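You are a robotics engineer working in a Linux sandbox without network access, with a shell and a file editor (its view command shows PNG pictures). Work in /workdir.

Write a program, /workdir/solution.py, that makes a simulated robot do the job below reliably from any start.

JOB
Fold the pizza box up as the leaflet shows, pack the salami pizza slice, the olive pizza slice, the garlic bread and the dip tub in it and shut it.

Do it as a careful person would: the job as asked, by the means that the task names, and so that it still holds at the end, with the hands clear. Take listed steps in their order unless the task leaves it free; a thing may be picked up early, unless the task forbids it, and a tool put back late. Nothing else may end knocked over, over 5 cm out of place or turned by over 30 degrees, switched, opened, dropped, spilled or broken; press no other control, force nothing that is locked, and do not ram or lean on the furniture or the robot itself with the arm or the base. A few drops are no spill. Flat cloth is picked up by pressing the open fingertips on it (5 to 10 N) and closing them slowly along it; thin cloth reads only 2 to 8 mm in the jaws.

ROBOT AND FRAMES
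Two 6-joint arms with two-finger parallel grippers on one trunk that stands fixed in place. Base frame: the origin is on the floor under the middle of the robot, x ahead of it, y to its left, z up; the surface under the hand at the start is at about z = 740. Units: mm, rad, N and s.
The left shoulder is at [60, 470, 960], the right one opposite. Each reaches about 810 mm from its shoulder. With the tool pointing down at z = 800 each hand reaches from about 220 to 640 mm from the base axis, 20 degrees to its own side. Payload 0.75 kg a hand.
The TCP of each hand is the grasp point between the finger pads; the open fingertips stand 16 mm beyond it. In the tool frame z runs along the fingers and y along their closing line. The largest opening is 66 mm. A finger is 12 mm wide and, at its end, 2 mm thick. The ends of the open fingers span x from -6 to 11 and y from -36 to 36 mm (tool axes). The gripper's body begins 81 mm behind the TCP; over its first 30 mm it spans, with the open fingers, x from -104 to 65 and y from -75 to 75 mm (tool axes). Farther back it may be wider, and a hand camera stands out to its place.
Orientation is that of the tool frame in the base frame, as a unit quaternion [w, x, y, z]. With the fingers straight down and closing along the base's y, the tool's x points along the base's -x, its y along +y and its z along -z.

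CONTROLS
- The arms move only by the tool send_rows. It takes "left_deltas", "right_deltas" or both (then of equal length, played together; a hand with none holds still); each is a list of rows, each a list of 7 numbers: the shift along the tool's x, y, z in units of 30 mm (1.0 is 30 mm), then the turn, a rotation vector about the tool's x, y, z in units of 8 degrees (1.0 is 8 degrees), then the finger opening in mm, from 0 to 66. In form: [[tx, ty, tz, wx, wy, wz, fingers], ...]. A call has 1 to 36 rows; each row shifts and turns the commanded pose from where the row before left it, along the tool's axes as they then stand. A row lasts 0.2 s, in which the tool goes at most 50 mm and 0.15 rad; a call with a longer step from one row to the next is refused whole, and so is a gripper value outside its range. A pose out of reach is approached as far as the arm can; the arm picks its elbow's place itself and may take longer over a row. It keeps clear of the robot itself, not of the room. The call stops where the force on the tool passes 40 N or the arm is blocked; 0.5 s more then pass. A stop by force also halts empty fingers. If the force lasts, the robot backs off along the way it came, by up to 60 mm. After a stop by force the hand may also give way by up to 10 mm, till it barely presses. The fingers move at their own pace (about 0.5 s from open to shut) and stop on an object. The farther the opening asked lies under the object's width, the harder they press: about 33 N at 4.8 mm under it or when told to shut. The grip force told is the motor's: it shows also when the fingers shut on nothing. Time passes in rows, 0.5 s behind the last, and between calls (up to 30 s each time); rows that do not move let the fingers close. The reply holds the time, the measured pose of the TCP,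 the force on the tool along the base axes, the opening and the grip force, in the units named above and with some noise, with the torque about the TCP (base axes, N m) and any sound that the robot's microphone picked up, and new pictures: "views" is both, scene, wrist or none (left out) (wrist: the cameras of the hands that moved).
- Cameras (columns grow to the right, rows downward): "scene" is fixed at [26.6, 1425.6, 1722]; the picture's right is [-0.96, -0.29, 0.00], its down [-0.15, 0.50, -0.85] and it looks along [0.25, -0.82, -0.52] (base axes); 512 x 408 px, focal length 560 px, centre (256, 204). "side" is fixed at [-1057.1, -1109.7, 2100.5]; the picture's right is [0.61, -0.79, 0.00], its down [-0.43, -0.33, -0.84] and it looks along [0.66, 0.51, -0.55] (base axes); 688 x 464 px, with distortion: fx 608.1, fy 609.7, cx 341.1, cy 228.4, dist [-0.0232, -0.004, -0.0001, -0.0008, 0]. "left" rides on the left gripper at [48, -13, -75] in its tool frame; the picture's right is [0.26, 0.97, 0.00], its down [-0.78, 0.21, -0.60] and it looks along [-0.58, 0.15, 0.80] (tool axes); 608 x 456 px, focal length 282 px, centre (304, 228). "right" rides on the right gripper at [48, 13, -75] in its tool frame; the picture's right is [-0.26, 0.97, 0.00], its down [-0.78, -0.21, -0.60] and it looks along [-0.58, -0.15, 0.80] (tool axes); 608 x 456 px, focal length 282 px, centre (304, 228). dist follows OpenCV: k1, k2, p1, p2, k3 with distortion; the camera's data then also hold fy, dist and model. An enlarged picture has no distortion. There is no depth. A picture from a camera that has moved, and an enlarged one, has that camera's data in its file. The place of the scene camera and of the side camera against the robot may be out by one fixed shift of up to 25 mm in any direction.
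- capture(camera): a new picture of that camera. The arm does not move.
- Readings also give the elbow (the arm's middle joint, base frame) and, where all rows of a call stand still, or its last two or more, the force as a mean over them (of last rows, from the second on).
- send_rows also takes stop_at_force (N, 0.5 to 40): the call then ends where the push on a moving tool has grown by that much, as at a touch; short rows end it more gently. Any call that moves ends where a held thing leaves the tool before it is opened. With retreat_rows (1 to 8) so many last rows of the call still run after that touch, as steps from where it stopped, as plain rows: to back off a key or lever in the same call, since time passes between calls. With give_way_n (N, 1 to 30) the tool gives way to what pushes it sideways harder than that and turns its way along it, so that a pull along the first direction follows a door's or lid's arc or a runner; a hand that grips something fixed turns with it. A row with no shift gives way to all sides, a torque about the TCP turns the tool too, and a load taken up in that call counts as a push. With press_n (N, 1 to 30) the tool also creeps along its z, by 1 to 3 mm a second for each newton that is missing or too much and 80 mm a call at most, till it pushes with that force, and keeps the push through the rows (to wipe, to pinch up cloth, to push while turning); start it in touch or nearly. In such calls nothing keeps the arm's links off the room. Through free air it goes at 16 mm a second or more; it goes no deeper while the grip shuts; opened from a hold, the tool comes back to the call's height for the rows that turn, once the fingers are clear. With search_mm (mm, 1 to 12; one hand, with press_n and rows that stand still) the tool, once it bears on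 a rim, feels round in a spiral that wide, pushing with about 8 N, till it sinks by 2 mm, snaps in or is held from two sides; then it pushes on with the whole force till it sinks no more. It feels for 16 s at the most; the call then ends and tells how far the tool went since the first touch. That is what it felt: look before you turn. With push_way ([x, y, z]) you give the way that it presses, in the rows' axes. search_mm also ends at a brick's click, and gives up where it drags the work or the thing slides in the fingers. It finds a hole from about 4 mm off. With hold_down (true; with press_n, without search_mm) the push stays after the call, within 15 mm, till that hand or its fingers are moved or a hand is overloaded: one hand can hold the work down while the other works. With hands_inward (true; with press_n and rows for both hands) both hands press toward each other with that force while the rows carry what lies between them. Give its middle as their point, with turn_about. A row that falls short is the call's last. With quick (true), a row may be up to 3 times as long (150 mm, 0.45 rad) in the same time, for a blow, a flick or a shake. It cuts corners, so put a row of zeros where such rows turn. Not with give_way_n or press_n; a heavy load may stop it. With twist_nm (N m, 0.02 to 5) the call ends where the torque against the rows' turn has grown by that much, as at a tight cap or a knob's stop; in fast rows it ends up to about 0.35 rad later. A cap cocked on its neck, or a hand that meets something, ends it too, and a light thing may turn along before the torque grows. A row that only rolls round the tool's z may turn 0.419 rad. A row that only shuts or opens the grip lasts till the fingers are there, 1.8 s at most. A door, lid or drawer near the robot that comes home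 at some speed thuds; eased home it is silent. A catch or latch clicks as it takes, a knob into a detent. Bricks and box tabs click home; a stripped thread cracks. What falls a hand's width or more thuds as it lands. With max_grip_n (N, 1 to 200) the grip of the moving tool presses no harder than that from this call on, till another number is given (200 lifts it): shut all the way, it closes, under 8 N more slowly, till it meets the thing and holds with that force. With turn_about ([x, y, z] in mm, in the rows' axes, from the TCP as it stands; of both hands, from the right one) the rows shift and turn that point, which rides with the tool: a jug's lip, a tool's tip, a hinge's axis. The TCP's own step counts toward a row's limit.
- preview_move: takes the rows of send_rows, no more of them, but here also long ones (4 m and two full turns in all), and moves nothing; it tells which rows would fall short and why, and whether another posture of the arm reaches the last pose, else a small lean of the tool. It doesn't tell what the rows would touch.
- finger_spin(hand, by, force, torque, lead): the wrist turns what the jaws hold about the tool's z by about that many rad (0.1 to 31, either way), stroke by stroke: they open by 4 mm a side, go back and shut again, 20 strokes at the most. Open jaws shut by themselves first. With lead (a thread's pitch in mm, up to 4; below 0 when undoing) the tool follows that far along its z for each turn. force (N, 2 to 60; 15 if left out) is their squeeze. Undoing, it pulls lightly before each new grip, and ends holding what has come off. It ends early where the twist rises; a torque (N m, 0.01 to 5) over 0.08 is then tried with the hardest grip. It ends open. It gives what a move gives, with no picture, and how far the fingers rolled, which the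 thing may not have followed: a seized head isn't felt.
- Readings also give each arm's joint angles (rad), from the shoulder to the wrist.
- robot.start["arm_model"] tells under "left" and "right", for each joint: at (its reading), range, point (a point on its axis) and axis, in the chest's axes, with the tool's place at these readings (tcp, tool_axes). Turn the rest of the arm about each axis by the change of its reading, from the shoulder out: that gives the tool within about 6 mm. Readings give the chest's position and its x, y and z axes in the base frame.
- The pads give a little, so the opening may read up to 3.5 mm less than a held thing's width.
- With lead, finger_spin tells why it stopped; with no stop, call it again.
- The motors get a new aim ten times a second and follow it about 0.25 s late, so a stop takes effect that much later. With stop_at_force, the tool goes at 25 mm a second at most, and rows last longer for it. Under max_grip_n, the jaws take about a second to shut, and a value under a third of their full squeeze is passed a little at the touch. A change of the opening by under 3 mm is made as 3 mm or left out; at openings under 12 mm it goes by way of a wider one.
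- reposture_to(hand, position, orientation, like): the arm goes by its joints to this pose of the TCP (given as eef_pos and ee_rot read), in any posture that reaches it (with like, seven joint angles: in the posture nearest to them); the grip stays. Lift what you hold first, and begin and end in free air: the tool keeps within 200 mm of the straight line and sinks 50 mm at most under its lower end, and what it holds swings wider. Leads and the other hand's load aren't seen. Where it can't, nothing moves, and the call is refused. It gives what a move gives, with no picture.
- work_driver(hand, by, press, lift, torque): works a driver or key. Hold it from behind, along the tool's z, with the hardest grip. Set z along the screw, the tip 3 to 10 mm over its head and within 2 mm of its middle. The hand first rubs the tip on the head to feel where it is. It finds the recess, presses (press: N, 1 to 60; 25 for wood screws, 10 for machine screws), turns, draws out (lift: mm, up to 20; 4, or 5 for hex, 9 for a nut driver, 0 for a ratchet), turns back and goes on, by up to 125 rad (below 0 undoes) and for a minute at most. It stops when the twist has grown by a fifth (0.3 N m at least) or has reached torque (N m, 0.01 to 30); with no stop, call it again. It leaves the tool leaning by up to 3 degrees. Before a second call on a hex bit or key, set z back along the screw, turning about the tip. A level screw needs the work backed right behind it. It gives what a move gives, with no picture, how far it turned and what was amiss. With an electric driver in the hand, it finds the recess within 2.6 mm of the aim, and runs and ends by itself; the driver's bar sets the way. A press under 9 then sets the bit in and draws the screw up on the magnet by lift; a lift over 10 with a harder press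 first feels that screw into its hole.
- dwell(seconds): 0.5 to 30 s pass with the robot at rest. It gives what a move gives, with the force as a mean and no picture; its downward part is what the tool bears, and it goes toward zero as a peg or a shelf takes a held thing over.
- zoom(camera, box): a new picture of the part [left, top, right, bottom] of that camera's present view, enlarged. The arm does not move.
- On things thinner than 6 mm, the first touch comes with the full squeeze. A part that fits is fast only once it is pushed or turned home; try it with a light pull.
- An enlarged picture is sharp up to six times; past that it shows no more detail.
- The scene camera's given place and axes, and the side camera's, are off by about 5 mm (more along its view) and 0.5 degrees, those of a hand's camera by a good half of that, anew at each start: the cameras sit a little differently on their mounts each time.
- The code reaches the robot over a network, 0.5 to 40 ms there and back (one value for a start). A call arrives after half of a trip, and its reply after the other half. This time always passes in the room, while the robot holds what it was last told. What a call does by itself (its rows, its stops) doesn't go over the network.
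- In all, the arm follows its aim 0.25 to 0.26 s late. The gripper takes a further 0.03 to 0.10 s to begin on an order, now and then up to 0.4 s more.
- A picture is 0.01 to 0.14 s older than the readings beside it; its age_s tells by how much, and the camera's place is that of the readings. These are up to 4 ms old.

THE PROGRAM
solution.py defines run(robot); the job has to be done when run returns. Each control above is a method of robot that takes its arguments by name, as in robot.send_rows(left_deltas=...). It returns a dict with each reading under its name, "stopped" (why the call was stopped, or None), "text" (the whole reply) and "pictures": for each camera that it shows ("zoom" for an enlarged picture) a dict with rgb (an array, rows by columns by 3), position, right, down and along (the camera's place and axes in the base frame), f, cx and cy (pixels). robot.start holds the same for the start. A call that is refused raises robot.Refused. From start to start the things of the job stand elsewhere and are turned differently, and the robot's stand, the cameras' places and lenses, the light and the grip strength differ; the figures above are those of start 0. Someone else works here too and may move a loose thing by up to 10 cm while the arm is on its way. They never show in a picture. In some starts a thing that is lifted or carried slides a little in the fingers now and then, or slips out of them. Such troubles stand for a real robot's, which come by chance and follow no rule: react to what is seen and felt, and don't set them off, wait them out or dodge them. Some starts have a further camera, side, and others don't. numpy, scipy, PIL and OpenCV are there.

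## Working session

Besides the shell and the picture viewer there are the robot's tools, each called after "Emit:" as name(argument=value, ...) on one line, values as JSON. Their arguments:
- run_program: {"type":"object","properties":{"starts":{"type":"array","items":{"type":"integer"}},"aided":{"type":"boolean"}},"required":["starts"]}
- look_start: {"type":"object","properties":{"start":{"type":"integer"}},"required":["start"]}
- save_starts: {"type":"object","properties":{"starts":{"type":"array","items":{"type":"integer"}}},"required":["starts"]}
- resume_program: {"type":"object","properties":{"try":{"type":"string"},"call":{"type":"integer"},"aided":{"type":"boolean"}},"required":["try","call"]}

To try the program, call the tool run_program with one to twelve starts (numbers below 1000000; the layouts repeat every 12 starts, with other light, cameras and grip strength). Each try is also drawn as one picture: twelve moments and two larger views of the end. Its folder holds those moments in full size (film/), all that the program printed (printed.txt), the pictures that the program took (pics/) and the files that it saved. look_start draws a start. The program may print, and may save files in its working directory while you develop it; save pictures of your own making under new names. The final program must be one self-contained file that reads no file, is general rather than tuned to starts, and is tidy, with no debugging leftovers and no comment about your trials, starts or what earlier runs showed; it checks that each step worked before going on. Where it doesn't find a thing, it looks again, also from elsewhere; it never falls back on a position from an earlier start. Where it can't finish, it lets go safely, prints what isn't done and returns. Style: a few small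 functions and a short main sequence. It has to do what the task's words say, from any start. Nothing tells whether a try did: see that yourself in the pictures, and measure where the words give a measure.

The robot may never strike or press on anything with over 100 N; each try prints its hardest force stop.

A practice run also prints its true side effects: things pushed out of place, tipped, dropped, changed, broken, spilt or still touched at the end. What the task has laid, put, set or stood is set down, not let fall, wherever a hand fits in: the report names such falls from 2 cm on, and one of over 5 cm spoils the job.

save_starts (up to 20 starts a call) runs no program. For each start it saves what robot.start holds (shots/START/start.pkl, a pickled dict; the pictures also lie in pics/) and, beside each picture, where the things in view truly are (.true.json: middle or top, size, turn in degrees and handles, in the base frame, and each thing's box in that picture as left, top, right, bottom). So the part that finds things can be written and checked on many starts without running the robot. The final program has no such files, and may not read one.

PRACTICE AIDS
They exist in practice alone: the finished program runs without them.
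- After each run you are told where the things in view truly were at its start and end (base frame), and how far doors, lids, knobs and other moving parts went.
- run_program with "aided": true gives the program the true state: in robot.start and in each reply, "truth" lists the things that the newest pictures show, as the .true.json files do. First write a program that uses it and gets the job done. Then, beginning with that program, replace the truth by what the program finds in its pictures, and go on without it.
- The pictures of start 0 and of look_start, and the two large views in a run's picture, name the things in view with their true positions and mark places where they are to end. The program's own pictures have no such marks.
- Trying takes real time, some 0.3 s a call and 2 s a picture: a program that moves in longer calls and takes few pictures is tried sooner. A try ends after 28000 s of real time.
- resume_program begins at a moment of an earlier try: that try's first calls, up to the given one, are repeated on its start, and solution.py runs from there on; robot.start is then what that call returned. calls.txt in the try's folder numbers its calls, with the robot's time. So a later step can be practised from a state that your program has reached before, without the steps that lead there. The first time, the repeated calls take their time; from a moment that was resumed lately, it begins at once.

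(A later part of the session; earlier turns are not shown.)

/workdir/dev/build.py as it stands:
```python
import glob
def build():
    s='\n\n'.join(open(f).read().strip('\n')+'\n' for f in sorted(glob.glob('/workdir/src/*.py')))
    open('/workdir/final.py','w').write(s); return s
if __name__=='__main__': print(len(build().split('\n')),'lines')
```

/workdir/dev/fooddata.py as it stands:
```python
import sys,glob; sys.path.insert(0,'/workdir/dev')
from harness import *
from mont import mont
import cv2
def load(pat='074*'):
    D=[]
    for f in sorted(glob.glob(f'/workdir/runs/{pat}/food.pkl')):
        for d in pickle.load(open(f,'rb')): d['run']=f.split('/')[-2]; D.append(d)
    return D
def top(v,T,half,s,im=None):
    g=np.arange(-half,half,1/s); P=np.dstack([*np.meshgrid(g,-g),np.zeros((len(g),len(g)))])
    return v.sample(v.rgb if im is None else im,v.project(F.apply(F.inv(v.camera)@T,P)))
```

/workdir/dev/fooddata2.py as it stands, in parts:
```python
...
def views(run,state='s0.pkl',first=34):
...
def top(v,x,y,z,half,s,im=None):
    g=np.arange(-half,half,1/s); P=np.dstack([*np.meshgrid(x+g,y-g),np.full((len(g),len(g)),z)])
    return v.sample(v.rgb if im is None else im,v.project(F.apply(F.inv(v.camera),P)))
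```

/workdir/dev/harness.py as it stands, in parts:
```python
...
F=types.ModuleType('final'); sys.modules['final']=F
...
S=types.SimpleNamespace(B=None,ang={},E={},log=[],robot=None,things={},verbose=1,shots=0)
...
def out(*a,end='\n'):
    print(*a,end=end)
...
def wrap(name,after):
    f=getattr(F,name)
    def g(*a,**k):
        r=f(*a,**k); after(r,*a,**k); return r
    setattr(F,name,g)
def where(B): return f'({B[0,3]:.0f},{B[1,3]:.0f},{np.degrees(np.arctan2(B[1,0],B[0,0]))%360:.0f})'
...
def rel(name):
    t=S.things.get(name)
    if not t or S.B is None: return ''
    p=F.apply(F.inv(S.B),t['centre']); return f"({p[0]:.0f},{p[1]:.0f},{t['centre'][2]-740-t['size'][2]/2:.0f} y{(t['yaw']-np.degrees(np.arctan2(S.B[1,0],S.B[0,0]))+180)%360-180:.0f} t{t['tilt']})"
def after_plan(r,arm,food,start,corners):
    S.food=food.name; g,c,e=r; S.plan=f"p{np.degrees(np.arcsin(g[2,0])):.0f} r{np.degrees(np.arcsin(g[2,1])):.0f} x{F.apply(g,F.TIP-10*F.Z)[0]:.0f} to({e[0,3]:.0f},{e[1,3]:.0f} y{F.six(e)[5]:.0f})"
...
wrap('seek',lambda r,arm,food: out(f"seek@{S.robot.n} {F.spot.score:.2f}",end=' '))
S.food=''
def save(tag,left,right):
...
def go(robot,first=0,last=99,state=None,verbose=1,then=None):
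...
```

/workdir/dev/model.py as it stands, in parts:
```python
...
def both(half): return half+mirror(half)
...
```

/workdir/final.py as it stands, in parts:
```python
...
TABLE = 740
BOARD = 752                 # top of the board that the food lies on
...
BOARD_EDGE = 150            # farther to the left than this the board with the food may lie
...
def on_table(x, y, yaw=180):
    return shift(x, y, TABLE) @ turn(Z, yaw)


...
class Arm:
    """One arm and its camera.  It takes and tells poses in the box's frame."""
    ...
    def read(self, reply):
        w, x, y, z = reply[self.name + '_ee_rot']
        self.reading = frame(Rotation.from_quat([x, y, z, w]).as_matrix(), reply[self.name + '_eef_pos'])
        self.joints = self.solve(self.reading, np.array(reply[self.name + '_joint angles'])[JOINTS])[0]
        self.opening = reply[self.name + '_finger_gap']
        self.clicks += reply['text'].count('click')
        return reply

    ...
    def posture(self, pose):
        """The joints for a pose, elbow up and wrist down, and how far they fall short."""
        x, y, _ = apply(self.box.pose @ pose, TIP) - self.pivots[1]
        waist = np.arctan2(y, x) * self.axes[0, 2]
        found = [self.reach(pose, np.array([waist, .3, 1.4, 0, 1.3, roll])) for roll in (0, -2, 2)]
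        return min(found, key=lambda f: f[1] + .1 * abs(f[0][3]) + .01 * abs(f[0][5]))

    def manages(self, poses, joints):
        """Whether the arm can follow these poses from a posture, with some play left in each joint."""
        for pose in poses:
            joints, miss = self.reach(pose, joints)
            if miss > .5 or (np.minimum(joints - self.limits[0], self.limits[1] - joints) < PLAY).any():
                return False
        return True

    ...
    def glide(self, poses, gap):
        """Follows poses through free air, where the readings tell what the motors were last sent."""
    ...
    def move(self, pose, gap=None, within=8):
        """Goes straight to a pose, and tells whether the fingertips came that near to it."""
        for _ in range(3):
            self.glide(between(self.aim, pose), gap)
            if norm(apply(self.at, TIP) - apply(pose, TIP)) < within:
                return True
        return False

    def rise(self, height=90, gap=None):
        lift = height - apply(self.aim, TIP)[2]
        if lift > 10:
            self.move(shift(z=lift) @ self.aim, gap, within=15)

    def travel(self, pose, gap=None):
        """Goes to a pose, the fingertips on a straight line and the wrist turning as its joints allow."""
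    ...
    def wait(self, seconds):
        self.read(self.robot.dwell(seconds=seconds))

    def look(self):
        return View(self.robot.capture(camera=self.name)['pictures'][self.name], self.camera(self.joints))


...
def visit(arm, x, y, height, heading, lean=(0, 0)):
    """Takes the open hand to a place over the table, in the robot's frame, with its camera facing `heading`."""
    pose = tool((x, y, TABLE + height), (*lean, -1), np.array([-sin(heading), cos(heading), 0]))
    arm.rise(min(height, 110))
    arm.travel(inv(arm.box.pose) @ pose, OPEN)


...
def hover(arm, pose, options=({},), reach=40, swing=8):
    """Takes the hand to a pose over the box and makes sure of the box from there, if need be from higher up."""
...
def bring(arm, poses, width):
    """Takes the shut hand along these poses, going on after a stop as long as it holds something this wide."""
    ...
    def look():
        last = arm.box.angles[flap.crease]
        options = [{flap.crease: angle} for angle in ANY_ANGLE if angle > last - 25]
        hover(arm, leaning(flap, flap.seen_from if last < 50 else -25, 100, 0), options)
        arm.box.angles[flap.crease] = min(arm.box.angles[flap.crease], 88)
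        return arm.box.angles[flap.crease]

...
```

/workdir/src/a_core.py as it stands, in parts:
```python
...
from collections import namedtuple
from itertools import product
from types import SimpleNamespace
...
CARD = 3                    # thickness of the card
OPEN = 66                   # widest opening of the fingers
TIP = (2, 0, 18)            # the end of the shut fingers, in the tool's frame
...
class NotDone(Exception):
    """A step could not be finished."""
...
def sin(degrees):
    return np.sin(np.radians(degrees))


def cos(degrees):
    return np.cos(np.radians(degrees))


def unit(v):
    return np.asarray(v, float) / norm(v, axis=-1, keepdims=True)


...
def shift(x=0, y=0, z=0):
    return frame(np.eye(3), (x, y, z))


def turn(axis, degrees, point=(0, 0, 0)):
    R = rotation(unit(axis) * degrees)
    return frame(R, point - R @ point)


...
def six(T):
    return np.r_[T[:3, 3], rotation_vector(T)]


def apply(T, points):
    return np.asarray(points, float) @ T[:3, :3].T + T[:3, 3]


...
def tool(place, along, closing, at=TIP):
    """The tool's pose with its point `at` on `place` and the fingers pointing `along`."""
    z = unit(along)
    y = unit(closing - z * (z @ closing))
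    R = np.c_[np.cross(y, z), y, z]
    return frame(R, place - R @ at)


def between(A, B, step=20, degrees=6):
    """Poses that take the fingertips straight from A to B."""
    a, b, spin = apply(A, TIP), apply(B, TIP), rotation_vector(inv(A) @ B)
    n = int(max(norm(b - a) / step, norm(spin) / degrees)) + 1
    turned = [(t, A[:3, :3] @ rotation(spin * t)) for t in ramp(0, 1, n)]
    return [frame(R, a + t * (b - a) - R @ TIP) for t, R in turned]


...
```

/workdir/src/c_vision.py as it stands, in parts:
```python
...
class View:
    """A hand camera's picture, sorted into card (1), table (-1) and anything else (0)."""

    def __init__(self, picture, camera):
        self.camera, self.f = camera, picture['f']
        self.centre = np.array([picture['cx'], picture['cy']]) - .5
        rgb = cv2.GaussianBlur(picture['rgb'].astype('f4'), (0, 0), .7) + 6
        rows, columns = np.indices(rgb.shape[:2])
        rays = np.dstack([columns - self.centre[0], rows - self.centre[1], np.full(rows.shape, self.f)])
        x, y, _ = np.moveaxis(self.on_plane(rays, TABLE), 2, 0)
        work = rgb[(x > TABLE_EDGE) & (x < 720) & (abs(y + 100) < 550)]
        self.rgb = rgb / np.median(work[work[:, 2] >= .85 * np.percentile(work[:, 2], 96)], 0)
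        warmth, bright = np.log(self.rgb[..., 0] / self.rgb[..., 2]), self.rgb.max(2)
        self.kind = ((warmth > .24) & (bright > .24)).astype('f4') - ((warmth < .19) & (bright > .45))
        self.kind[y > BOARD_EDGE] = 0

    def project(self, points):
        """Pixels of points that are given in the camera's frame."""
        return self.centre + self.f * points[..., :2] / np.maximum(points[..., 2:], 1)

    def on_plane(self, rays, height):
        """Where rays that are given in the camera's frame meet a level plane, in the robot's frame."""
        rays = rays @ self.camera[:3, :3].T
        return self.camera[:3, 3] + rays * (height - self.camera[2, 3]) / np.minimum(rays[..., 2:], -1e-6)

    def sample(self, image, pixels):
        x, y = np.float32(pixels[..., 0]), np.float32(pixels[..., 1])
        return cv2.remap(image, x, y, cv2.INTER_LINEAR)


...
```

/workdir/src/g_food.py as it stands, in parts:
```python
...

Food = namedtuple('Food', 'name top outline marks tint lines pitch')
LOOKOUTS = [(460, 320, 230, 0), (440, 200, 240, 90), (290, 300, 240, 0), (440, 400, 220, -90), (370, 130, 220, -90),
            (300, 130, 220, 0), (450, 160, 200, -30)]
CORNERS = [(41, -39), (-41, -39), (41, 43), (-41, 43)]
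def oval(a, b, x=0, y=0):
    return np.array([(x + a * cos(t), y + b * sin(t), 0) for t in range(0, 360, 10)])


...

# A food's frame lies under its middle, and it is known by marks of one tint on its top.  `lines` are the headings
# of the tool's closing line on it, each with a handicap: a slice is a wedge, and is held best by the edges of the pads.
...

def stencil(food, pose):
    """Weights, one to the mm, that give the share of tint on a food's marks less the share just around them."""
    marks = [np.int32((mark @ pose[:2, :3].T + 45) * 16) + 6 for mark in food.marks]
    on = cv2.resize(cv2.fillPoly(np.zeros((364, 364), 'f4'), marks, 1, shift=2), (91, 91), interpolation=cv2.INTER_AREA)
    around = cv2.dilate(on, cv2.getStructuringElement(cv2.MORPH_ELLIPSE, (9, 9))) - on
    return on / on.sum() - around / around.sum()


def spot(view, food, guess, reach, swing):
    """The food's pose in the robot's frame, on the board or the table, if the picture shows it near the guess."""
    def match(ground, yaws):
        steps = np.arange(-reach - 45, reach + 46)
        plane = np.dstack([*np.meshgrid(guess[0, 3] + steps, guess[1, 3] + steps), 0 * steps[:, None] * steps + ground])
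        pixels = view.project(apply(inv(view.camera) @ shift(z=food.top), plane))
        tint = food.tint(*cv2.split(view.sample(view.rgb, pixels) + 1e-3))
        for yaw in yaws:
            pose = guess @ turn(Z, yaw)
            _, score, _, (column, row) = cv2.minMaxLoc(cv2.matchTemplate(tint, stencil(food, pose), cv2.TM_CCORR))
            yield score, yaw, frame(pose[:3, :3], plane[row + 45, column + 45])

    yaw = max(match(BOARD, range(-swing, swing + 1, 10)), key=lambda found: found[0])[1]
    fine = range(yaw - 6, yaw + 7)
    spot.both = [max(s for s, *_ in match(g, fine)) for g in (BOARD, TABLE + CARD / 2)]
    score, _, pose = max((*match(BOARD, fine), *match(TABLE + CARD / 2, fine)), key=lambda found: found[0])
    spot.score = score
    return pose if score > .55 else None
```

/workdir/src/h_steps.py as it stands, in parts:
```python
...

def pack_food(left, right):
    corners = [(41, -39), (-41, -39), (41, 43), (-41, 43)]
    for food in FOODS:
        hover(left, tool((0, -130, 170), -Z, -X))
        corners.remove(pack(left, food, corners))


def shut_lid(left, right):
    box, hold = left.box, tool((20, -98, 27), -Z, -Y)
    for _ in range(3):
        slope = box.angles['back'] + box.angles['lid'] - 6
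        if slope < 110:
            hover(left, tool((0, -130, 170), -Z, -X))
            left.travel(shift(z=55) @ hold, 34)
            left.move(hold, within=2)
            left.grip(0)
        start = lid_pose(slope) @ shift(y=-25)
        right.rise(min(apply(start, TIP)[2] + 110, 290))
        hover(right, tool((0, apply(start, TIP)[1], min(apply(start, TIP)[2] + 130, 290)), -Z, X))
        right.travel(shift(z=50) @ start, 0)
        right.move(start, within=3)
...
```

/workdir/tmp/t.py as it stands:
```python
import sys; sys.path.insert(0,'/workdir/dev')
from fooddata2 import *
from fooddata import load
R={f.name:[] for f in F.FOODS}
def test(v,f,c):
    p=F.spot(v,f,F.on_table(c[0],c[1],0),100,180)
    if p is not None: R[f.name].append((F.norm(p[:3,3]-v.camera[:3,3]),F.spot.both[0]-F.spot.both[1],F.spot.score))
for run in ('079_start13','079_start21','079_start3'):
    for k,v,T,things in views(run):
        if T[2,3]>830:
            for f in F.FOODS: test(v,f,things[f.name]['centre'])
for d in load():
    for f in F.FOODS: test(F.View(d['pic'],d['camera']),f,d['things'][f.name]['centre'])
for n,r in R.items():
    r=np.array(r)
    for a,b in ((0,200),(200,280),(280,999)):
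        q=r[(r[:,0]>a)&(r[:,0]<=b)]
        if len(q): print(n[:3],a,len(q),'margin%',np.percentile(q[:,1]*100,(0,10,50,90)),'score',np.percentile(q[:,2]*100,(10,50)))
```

```bash
cd /workdir; python3 - <<'E'
s=open('src/g_food.py').read()
s=s.replace("'name top outline marks tint lines pitch'","'name top outline marks tint holds'")
a=s.index("# A food's frame"); b=s.index("def stencil")
s=s[:a]+'''# A food's frame lies under its middle, and it is known by marks of one tint on its top.  A hold is the heading of
# the closing line, the best pitch and a handicap.  A slice is a wedge: it slips unless the pads' own edges bear on it.
SLICE = np.array([(0, -42, 0)] + [(82 * sin(t), 82 * cos(t) - 42, 0) for t in range(-28, 29, 7)])
SLICE_HOLDS = [(180, -12, 0), (0, 20, 40)]
FOODS = [Food('salami pizza slice', 15, SLICE, [oval(9.5, 9.5, x, y) for x, y in ((-11, 8), (15.5, 10), (1, -14))],
              red, SLICE_HOLDS),
         Food('olive pizza slice', 16.5, SLICE, [oval(5.3, 5.3, x, y) for x, y in (
             (-17.5, 10), (-1, 13), (16, 11.5), (-7, -4), (8, -2.5), (0, -19.5))], black, SLICE_HOLDS),
         Food('garlic bread', 19, oval(39, 23), [oval(36, 20.5)], pale, [(90, 0, 0), (270, 0, 0)]),
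         Food('dip tub', 21.5, oval(23, 23), [oval(23, 23)], green, [(line, 0, 0) for line in range(0, 360, 30)])]


'''+s[b:]
s+='''

def notice(arm, lying, guess, reach):
    """Takes a picture and notes in `lying` the pose of each food that it shows within `reach` of the guess."""
    view = arm.look()
    for food in FOODS:
        pose = spot(view, food, guess, reach)
        if pose is not None:
            lying[food.name] = pose


def inspect(arm, lying, food, pose):
    """Looks at a food and its neighbours from a pose, and tells whether it lies where it was thought to."""
    arm.travel(pose, OPEN)
    expected = lying.pop(food.name)
    notice(arm, lying, expected, 110)
    return food.name in lying and norm((lying[food.name] - expected)[:2, 3]) < 15


def grips(food, outward):
    """The tool's poses on a food, the surest first; `outward` is the way in which the arm stretches."""
    found = []
    for (line, best, handicap), pitch, roll in product(food.holds, range(-28, 25, 4), (0, 3, -3, 6, -6, 9, -9)):
        grip = turn(Z, line) @ turn(X, pitch) @ turn(Y, roll) @ tool((0, 0, 0), -Z, X, (0, 0, 10))
        heights = apply(grip, list(product((-6, 6), (-26, 26), TIP[2:])))[:, 2]
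        too_high = max(np.ptp(heights) + 7 - food.top, 0)
        doubt = handicap + abs(pitch - best) + 3 * abs(roll) + 10 * too_high + 2 * grip[:3, 0] @ outward
        found.append((doubt, shift(z=-heights.min()) @ grip))
    return [grip for _, grip in sorted(found, key=lambda f: f[0])]


def keep_off(points, outlines):
    return all(cv2.pointPolygonTest(np.float32(outline[:, :2]), point[:2].tolist(), True) < -1
               for outline in outlines for point in points)


def has_room(pose, gap, outlines):
    """Whether the fingers keep off the box's walls and off the foods with these outlines."""
    fingers = apply(pose, [(x, side * (gap / 2 + 2 + depth / 3), TIP[2] - depth) for depth in range(0, 80, 5)
                           for x in (-3 - .38 * depth, 2, 7 + .33 * depth) for side in (-1, 1)])
    at_wall = abs(abs(fingers[fingers[:, 2] < 55, :2]).max(1) - 99) < 11
    return not at_wall.any() and keep_off(fingers[fingers[:, 2] < fingers[:, 2].min() + 20], outlines)


def places(food, outlines):
    """Poses for a food in the free corners of the box, those first that leave most room around it."""
    for x, y in CORNERS:
        found = []
        for yaw in range(0, 360, 15):
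            outline = apply(turn(Z, yaw), food.outline)
            middle = (x, y, CARD) - (outline.min(0) + outline.max(0)) / 2
            room = min(norm(outline + middle, axis=1).min(), 15) - np.ptp(outline, axis=0).max()
            if keep_off([middle, *(outline + middle)], outlines):
                found.append((room, shift(*middle) @ turn(Z, yaw)))
        yield from (pose for _, pose in sorted(found, key=lambda f: -f[0]))


def way_in(start, end):
    """A food's poses on its way into the box: low over the board, higher only at the walls."""
    return [shift(z=np.interp(abs(pose[:2, 3]).max(), (160, 200), (62, 42)) - pose[2, 3]) @ pose
            for pose in (start, *between(start, end, 15))]


def plan(arm, lying, food):
    """The food's pose, a grip on it and a free place in the box that the arm can lay it in with that grip."""
    poses = {name: inv(arm.box.pose) @ pose for name, pose in lying.items()}
    others = [apply(poses[other.name], other.outline) for other in FOODS if other is not food and other.name in poses]
    start, ends = poses[food.name], list(places(food, others))
    for grip in grips(food, -unit(apply(inv(lying[food.name]), arm.pivots[1]) * (1, 1, 0))):
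        high = shift(z=80) @ start @ grip
        joints, miss = arm.posture(high)
        if miss < .5 and has_room(start @ grip, OPEN, others) and arm.manages([high, start @ grip], joints):
            for end in ends:
                way = (*way_in(start, end), end)
                if has_room(end @ grip, 60, others) and arm.manages([pose @ grip for pose in way], joints):
                    return start, grip, end


def take(arm, pose):
    """Closes softly on a food and lifts it a little; tells whether it stays firm in the fingers."""
    def settles():
        for _ in range(6):
            before = arm.opening
            arm.wait(.7)
            if not 37 < arm.opening < before - .3:
                return 37 < arm.opening < OPEN - 3
        return False

    arm.travel(shift(z=30) @ pose)
    arm.move(shift(z=22) @ pose, within=1.5)
    arm.glide(between(arm.aim, pose, 6), OPEN)
    if norm(apply(arm.at, TIP) - apply(pose, TIP)) > 5 or not arm.move(pose, within=2):
        return False
    arm.grip(0, 4)
    if not settles():
        return False
    width = arm.opening
    if bring(arm, [shift(z=z) @ pose for z in (0, 5, 10, 15)], 37) and settles() and arm.opening > width - 2:
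        return True
    arm.move(shift(z=3) @ pose, min(arm.opening, width))
    return False


def put_in(arm, lying, food):
    """One try at laying a food in the box; tells whether there was a way to try."""
    arm.rise(80)
    for height in (80, 35, 0):
        way = plan(arm, lying, food)
        if way is None:
            return False
        start, grip, end = way
        if height and not inspect(arm, lying, food, shift(z=height) @ start @ grip):
            return True
    if take(arm, start @ grip) and bring(arm, [pose @ grip for pose in way_in(start, end)], 37):
        arm.move(shift(z=25) @ end @ grip, within=2)
        arm.move(shift(z=2) @ end @ grip, within=2)
    lying[food.name] = arm.pose(arm.joints) @ inv(grip)
    arm.grip(np.clip(arm.opening + 9, 52, OPEN))
    arm.rise(75)
    inspect(arm, lying, food, shift(z=10) @ arm.aim)
    return True


def is_packed(box, lying, food):
    return food.name in lying and abs(apply(inv(box.pose) @ lying[food.name], food.outline)[:, :2]).max() < 92
'''
s=s.replace("def spot(view, food, guess, reach, swing):","def spot(view, food, guess, reach):").replace("pose = guess @ turn(Z, yaw)","pose = turn(Z, yaw)").replace("range(-swing, swing + 1, 10)","range(0, 360, 10)")
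open('src/g_food.py','w').write(s)

s=open('src/h_steps.py').read()
a=s.index("def pack_food"); b=s.index("def shut_lid")
s=s[:a]+'''def pack_food(left, right):
    lying, lookouts, waiting = {}, cycle(LOOKOUTS), list(FOODS)
    hover(left, tool((0, -130, 170), -Z, -X))
    for _ in range(40):
        food = waiting[0]
        if food.name not in lying:
            visit(left, *next(lookouts))
            notice(left, lying, shift(470, 210), 290)
        elif not put_in(left, lying, food):
            del lying[food.name]
            waiting = waiting[1:] + [food]
        if is_packed(left.box, lying, food):
            waiting.remove(food)
            if not waiting:
                return
            hover(left, tool((0, -130, 170), -Z, -X))
    raise NotDone('this could not be laid in the box: ' + ', '.join(food.name for food in waiting))


'''+s[b:]
open('src/h_steps.py','w').write(s)
s=open('src/a_core.py').read().replace("from itertools import product","from itertools import cycle, product"); open('src/a_core.py','w').write(s)

s=open('dev/harness.py').read()
a=s.index("def after_plan"); b=s.index("S.food=''")
s=s[:a]+'''def after_plan(r,arm,lying,food):
    S.food=food.name
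    if r is None: out('NOPLAN',food.name[:3],end=' '); return
    st,g,e=r; S.plan=f"l{np.degrees(np.arctan2(g[1,1],g[0,1])):.0f} p{np.degrees(np.arcsin(g[2,0])):.0f} r{np.degrees(np.arcsin(g[2,1])):.0f} to({e[0,3]:.0f},{e[1,3]:.0f} y{F.six(e)[5]:.0f})"
wrap('plan',after_plan)
wrap('take',lambda r,arm,pose: out(f"\\n{S.food[:3]}@{S.robot.n} {S.plan} {r} g{arm.opening:.0f}/{S.robot.last['left_grip_force']:.0f}",end=' '))
wrap('bring',lambda r,arm,poses,w: (w and r) or out(f"bring {r} g{arm.opening:.0f}",rel(S.food) if w else f"{S.ang.get('back',0):.0f}+{S.ang.get('lid',0):.0f} {where(S.B) if S.B is not None else ''}",end=' '))
S.spots={}
wrap('spot',lambda r,view,food,*a: S.spots.__setitem__(food.name,(F.spot.score,F.spot.both[0]-F.spot.both[1])))
def after_inspect(r,arm,lying,food,pose):
    p=lying.get(food.name); q=None if p is None else F.inv(arm.box.pose)@p
    out("[%.0f%+.0f"%tuple(100*np.array(S.spots[food.name])),'none' if p is None else f'{q[0,3]:.0f},{q[1,3]:.0f}',rel(food.name)*(not r or abs(q[:2,3]).max()<100 or S.verbose>1)+']',end=' ')
wrap('inspect',after_inspect)
'''+s[b:]
open('dev/harness.py','w').write(s)
E
sed -i 's/F.on_table(c\[0\],c\[1\],0),100,180)/F.on_table(c[0],c[1],0),100)/' tmp/t.py; time python3 tmp/t.py; cat dev/plantest.py
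```

```text
sal 0 38 margin% [-0.5  0.3  2.2  4.3] score [83.2 85. ]
sal 200 48 margin% [-4.9 -2.8 -0.7  4.6] score [58.1 83. ]
sal 280 29 margin% [-5.9 -4.1 -3.8 -2.7] score [66.  71.3]
oli 0 47 margin% [-2.2  1.   3.7  7.3] score [78.9 81.9]
oli 200 47 margin% [-3.3 -0.2  3.6  7.5] score [67.7 81.5]
oli 280 40 margin% [-4.2 -3.4 -1.7  0.2] score [62.9 75.4]
gar 0 6 margin% [10.7 10.8 13.3 18.1] score [92.8 93.4]
gar 200 61 margin% [-7.4 -3.2  3.8 24.4] score [70.1 83.3]
gar 280 43 margin% [-3.9  1.4  6.8 15.9] score [78.6 90.6]
dip 0 7 margin% [ 5.  12.5 21.1 28.1] score [67.7 77.4]
dip 200 25 margin% [ 6.3 22.7 29.8 35.2] score [62.4 68.8]
dip 280 33 margin% [0.5 2.7 5.8 9.8] score [63.1 69.2]
import sys,json,glob; sys.path.insert(0,'/workdir/dev')
from harness import *
st=pickle.load(open('/workdir/shots/0/start.pkl','rb'))
R=types.SimpleNamespace(start=st); rng=np.random.default_rng(0)
for s in range(12):
    T={}
    for f in glob.glob(f'/workdir/shots/{s}/pics/*.true.json'):
        for t in json.load(open(f))['things']: T[t['name']]=t
    box=F.SimpleNamespace(pose=F.on_table(float(sys.argv[1]),25),angles={}); a=F.Arm(R,'left',box)
    corners=[(41,-39),(-41,-39),(41,43),(-41,43)]; row=[]; t0=time.time()
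    for f in F.FOODS:
        t=T[f.name]; start=F.inv(box.pose)@F.shift(*t['centre'][:2],752)@F.turn(F.Z,t['yaw'])
        try: g,c,e=F.plan(a,f,start,corners)
        except F.NotDone: row.append(f.name[:3]+' FAIL'); continue
        corners.remove(c); q=a.posture(start@g)[0]
        row.append(f"{f.name[:3]} p{np.degrees(np.arcsin(g[2,0])):.0f} r{np.degrees(np.arcsin(g[2,1])):.0f} x{F.apply(g,F.TIP-10*F.Z)[0]:.0f} {'FN'[c[0]>0]}{'FB'[c[1]>0]} y{F.six(e)[5]:.0f} turn{F.six(F.inv(start)@e)[5]:.0f}")
    print(s,' | '.join(row),f'{time.time()-t0:.0f}s')
real	3m29.773s
user	3m18.166s
sys	0m3.069s
```

```bash
cd /workdir; python3 - <<'E'
s=open('src/g_food.py').read()
a=s.index("def spot"); b=s.index("def notice")
s=s[:a]+'''def ground_at(view, pose):
    """The height of what lies under a food: the board, unless the table or the box shows all around it."""
    x, y = pose[:2, 3]
    ring = view.project(apply(inv(view.camera), oval(50, 50, x, y) + BOARD * Z))[None]
    on_board = y > BOARD_EDGE and view.sample(view.warm - view.bare, ring).sum() > 0
    return BOARD if on_board else TABLE + CARD / 2


def spot(view, food, x, y, reach):
    """The food's pose in the robot's frame if the picture shows it within `reach` of (x, y), else None."""
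    def match(ground, yaws):
        steps = np.arange(-reach - 45, reach + 46)
        plane = np.dstack([*np.meshgrid(x + steps, y + steps), np.full((len(steps),) * 2, ground)])
        pixels = view.project(apply(inv(view.camera), plane + food.top * Z))
        tint = food.tint(*cv2.split(view.sample(view.rgb, pixels) + 1e-3))
        found = [(cv2.minMaxLoc(cv2.matchTemplate(tint, stencil(food, yaw), cv2.TM_CCORR)), yaw) for yaw in yaws]
        (_, score, _, (column, row)), yaw = max(found, key=lambda f: f[0][1])
        return score, yaw, shift(*plane[row + 45, column + 45]) @ turn(Z, yaw)

    _, yaw, pose = match(BOARD, range(0, 360, 10))
    score, _, pose = match(ground_at(view, pose), range(yaw - 6, yaw + 7))
    spot.score = score
    return pose if score > .55 else None


'''+s[b:]
s=s.replace("def stencil(food, pose):","def stencil(food, yaw):").replace("np.int32((mark @ pose[:2, :3].T + 45) * 16) + 6","np.int32((apply(turn(Z, yaw), mark)[:, :2] + 45) * 16) + 6")
s=s.replace("def notice(arm, lying, guess, reach):","def notice(arm, lying, x, y, reach):").replace("within `reach` of the guess","within `reach` of (x, y)").replace("spot(view, food, guess, reach)","spot(view, food, x, y, reach)").replace("notice(arm, lying, expected, 110)","notice(arm, lying, *expected[:2, 3], 110)")
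open('src/g_food.py','w').write(s)
s=open('src/h_steps.py').read().replace("shift(470, 210), 290","470, 210, 290"); open('src/h_steps.py','w').write(s)
s=open('src/c_vision.py').read()
s=s.replace("""        self.kind = ((warmth > .24) & (bright > .24)).astype('f4') - ((warmth < .19) & (bright > .45))
        self.kind[y > BOARD_EDGE] = 0
""","""        self.tone = np.float32((warmth > .24) & (bright > .24)) - ((warmth < .19) & (bright > .45))
        self.kind = self.tone * (y < BOARD_EDGE)
""").replace('''"""A hand camera's picture, sorted into card (1), table (-1) and anything else (0)."""''','''"""A hand camera's picture.

    `tone` sorts it into brown (1), bare table (-1) and anything else (0); in `kind` only the card is left as brown.
    """''')
open('src/c_vision.py','w').write(s)
s=open('src/g_food.py').read().replace("view.warm - view.bare","view.tone"); open('src/g_food.py','w').write(s)
s=open('dev/harness.py').read().replace("(F.spot.score,F.spot.both[0]-F.spot.both[1])","(F.spot.score,0 if r is None else (r[2,3]-740)/100)"); open('dev/harness.py','w').write(s)
E
cat > dev/plantest.py <<'E'
import sys,json,glob; sys.path.insert(0,'/workdir/dev')
from harness import *
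st=pickle.load(open('/workdir/shots/0/start.pkl','rb'))
R=types.SimpleNamespace(start=st)
for s in range(12):
    T={}
    for f in glob.glob(f'/workdir/shots/{s}/pics/*.true.json'):
        for t in json.load(open(f))['things']: T[t['name']]=t
    box=F.SimpleNamespace(pose=F.on_table(float(sys.argv[1]),30),angles={}); a=F.Arm(R,'left',box)
    lying={f.name:F.shift(*T[f.name]['centre'][:2],752)@F.turn(F.Z,T[f.name]['yaw']) for f in F.FOODS}; row=[]; t0=time.time()
    for f in F.FOODS:
        r=F.plan(a,lying,f)
        if r is None: row.append(f.name[:3]+' FAIL'); continue
        lying[f.name]=box.pose@r[2]; row.append(f.name[:3]+' '+S.plan)
    print(s,' | '.join(row),f'{time.time()-t0:.0f}s')
E
python3 dev/plantest.py 345
cat > tmp/t.py <<'E'
import sys; sys.path.insert(0,'/workdir/dev')
from fooddata2 import *
from fooddata import load
R={f.name:[] for f in F.FOODS}
def test(v,f,c):
    p=F.on_table(c[0],c[1]); ring=v.project(F.apply(F.inv(v.camera),F.oval(50,50,*c[:2])+752*F.Z))[None]; t=v.sample(v.tone,ring)
    if (abs(t)>.5).sum()>12: R[f.name].append((t>.5).sum()/(abs(t)>.5).sum())
for run in ('079_start13','079_start21','079_start3'):
    for k,v,T,things in views(run):
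        if T[2,3]>830:
            for f in F.FOODS: test(v,f,things[f.name]['centre'])
for d in load():
    for f in F.FOODS: test(F.View(d['pic'],d['camera']),f,d['things'][f.name]['centre'])
for n,r in R.items(): print(n,len(r),np.percentile(np.array(r)*100,(0,2,10,50)))
E
python3 tmp/t.py
```

```text
0 sal l180 p-12 r0 to(33,-39 y-165) | oli l180 p-12 r0 to(-33,-39 y165) | gar l-90 p-8 r0 to(41,43 y-135) | dip l-60 p-8 r0 to(-41,43 y-75) 3s
1 sal l180 p-12 r0 to(33,-39 y-165) | oli l180 p-12 r0 to(-33,-39 y165) | gar l90 p-8 r0 to(41,43 y45) | dip l180 p-8 r0 to(-41,43 y45) 3s
2 sal l180 p-12 r0 to(33,-39 y-165) | oli l180 p-12 r0 to(-33,-39 y165) | gar l-90 p-8 r0 to(41,43 y-135) | dip l-60 p-8 r0 to(-41,43 y-75) 2s
3 sal l180 p-12 r0 to(33,-39 y-165) | oli l180 p-12 r0 to(-41,-31 y105) | gar l-90 p-8 r0 to(41,43 y-135) | dip l-150 p-8 r0 to(-41,43 y15) 2s
4 sal l180 p-12 r0 to(33,-39 y-165) | oli l180 p-12 r0 to(-33,-39 y165) | gar l-90 p-8 r0 to(41,43 y-135) | dip l-60 p-8 r0 to(-41,43 y-75) 2s
5 sal l180 p-12 r0 to(33,-39 y-165) | oli l180 p-12 r0 to(-33,-39 y165) | gar l-90 p-8 r0 to(41,43 y-135) | dip l-60 p-8 r0 to(-41,43 y-75) 2s
6 sal l180 p0 r9 to(40,-39 y90) | oli l180 p-12 r0 to(-41,-31 y105) | gar l-90 p-8 r0 to(41,43 y-135) | dip l0 p-8 r0 to(-41,43 y-135) 5s
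7 sal l180 p-12 r0 to(33,-39 y-165) | oli l180 p-12 r0 to(-41,-31 y105) | gar l90 p-8 r0 to(41,43 y45) | dip l180 p-24 r0 to(-41,43 y15) 16s
8 sal l-178 p-20 r6 to(41,-31 y-105) | oli l180 p-12 r0 to(-33,-39 y165) | gar l-90 p-8 r0 to(41,43 y-135) | dip l-30 p-8 r0 to(-41,43 y-105) 5s
9 sal l180 p-12 r0 to(33,-39 y-165) | oli l180 p-12 r0 to(-33,-39 y165) | gar l-90 p-8 r0 to(41,43 y-135) | dip l-90 p-8 r0 to(-41,43 y-45) 2s
10 sal l180 p-12 r0 to(41,-31 y-105) | oli l180 p-12 r0 to(-33,-39 y165) | gar l-90 p-8 r0 to(41,43 y-135) | dip l-30 p-8 r0 to(-41,43 y-105) 3s
11 sal l-177 p-28 r5 to(33,-39 y-165) | oli l180 p-4 r0 to(-33,-39 y165) | gar l-90 p-8 r0 to(41,43 y-135) | dip l-60 p-8 r0 to(-41,43 y-75) 6s
salami pizza slice 138 [73.9 78.1 87.1 94.1]
olive pizza slice 142 [ 73.3  77.8  83.3 100. ]
garlic bread 125 [ 85.3  92.9 100.  100. ]
dip tub 97 [45.  59.1 65.6 75. ]
```

```bash
cd /workdir; python3 - <<'E'
s=open('src/g_food.py').read()
s=s.replace("'name top outline marks tint holds'","'name top width outline marks tint holds'")
s=s.replace("""FOODS = [Food('salami pizza slice', 15, SLICE, [oval(9.5, 9.5, x, y) for x, y in ((-11, 8), (15.5, 10), (1, -14))],
              red, SLICE_HOLDS),
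         Food('olive pizza slice', 16.5, SLICE, [oval(5.3, 5.3, x, y) for x, y in (
             (-17.5, 10), (-1, 13), (16, 11.5), (-7, -4), (8, -2.5), (0, -19.5))], black, SLICE_HOLDS),
         Food('garlic bread', 19, oval(39, 23), [oval(36, 20.5)], pale, [(90, 0, 0), (270, 0, 0)]),
         Food('dip tub', 21.5, oval(23, 23), [oval(23, 23)], green, [(line, 0, 0) for line in range(0, 360, 30)])]
""","""SALAMI = [oval(9.5, 9.5, x, y) for x, y in ((-11, 8), (15.5, 10), (1, -14))]
OLIVES = [oval(5.3, 5.3, x, y) for x, y in ((-17.5, 10), (-1, 13), (16, 11.5), (-7, -4), (8, -2.5), (0, -19.5))]
FOODS = [Food('salami pizza slice', 15, 50, SLICE, SALAMI, red, SLICE_HOLDS),
         Food('olive pizza slice', 16.5, 50, SLICE, OLIVES, black, SLICE_HOLDS),
         Food('garlic bread', 19, 42, oval(39, 23), [oval(36, 20.5)], pale, [(90, 0, 0), (270, 0, 0)]),
         Food('dip tub', 21.5, 42, oval(23, 23), [oval(23, 23)], green, [(line, 0, 0) for line in range(0, 360, 30)])]
""")
s=s.replace("""def ground_at(view, pose):
    \"\"\"The height of what lies under a food: the board, unless the table or the box shows all around it.\"\"\"
    x, y = pose[:2, 3]
    ring = view.project(apply(inv(view.camera), oval(50, 50, x, y) + BOARD * Z))[None]
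    on_board = y > BOARD_EDGE and view.sample(view.tone, ring).sum() > 0
""","""def ground_under(view, food, pose):
    \"\"\"The height of what a food lies on: the board, or else the table or the box's floor.\"\"\"
    radius = norm(food.outline, axis=1).max() + 6
    ring = view.project(apply(inv(view.camera) @ pose, oval(radius, radius)))
    on_board = pose[1, 3] > BOARD_EDGE and view.sample(view.tone, ring[None]).sum() > 0
""").replace("ground_at(view, pose)","ground_under(view, food, pose)")
s=s.replace("has_room(end @ grip, 60, others)","has_room(end @ grip, food.width + 10, others)")
s=s.replace("def take(arm, pose):","def take(arm, pose, least):").replace("37 < arm.opening","least < arm.opening").replace("(0, 5, 10, 15)], 37)","(0, 5, 10, 15)], least)")
s=s.replace("tells whether it stays firm in the fingers.","tells whether it stays firm in the fingers, at least this wide.")
s=s.replace("    if take(arm, start @ grip) and bring(arm, [pose @ grip for pose in way_in(start, end)], 37):","    least = food.width - 7\n    if take(arm, start @ grip, least) and bring(arm, [pose @ grip for pose in way_in(start, end)], least):")
s=s.replace("np.clip(arm.opening + 9, 52, OPEN)","np.clip(arm.opening + 8, food.width + 10, OPEN)")
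open('src/g_food.py','w').write(s)
s=open('dev/harness.py').read().replace("wrap('take',lambda r,arm,pose:","wrap('take',lambda r,arm,pose,w:"); open('dev/harness.py','w').write(s)
E
cat > solution.py <<'E'
import sys; sys.path.insert(0,'/workdir/dev')
from harness import *
import harness
def then(left,right):
    left.box.pose=F.on_table(345,30); S.B=S.E['left']@left.box.pose; harness.boxframe=lambda r,B:B
    def hover(arm,pose,*a,**k): arm.rise(80); arm.travel(pose,66)
    F.hover=hover
    F.pack_food(left,right)
def run(robot): go(robot,0,0,None,verbose=1,then=then)
E
```

```text
(no output)
```

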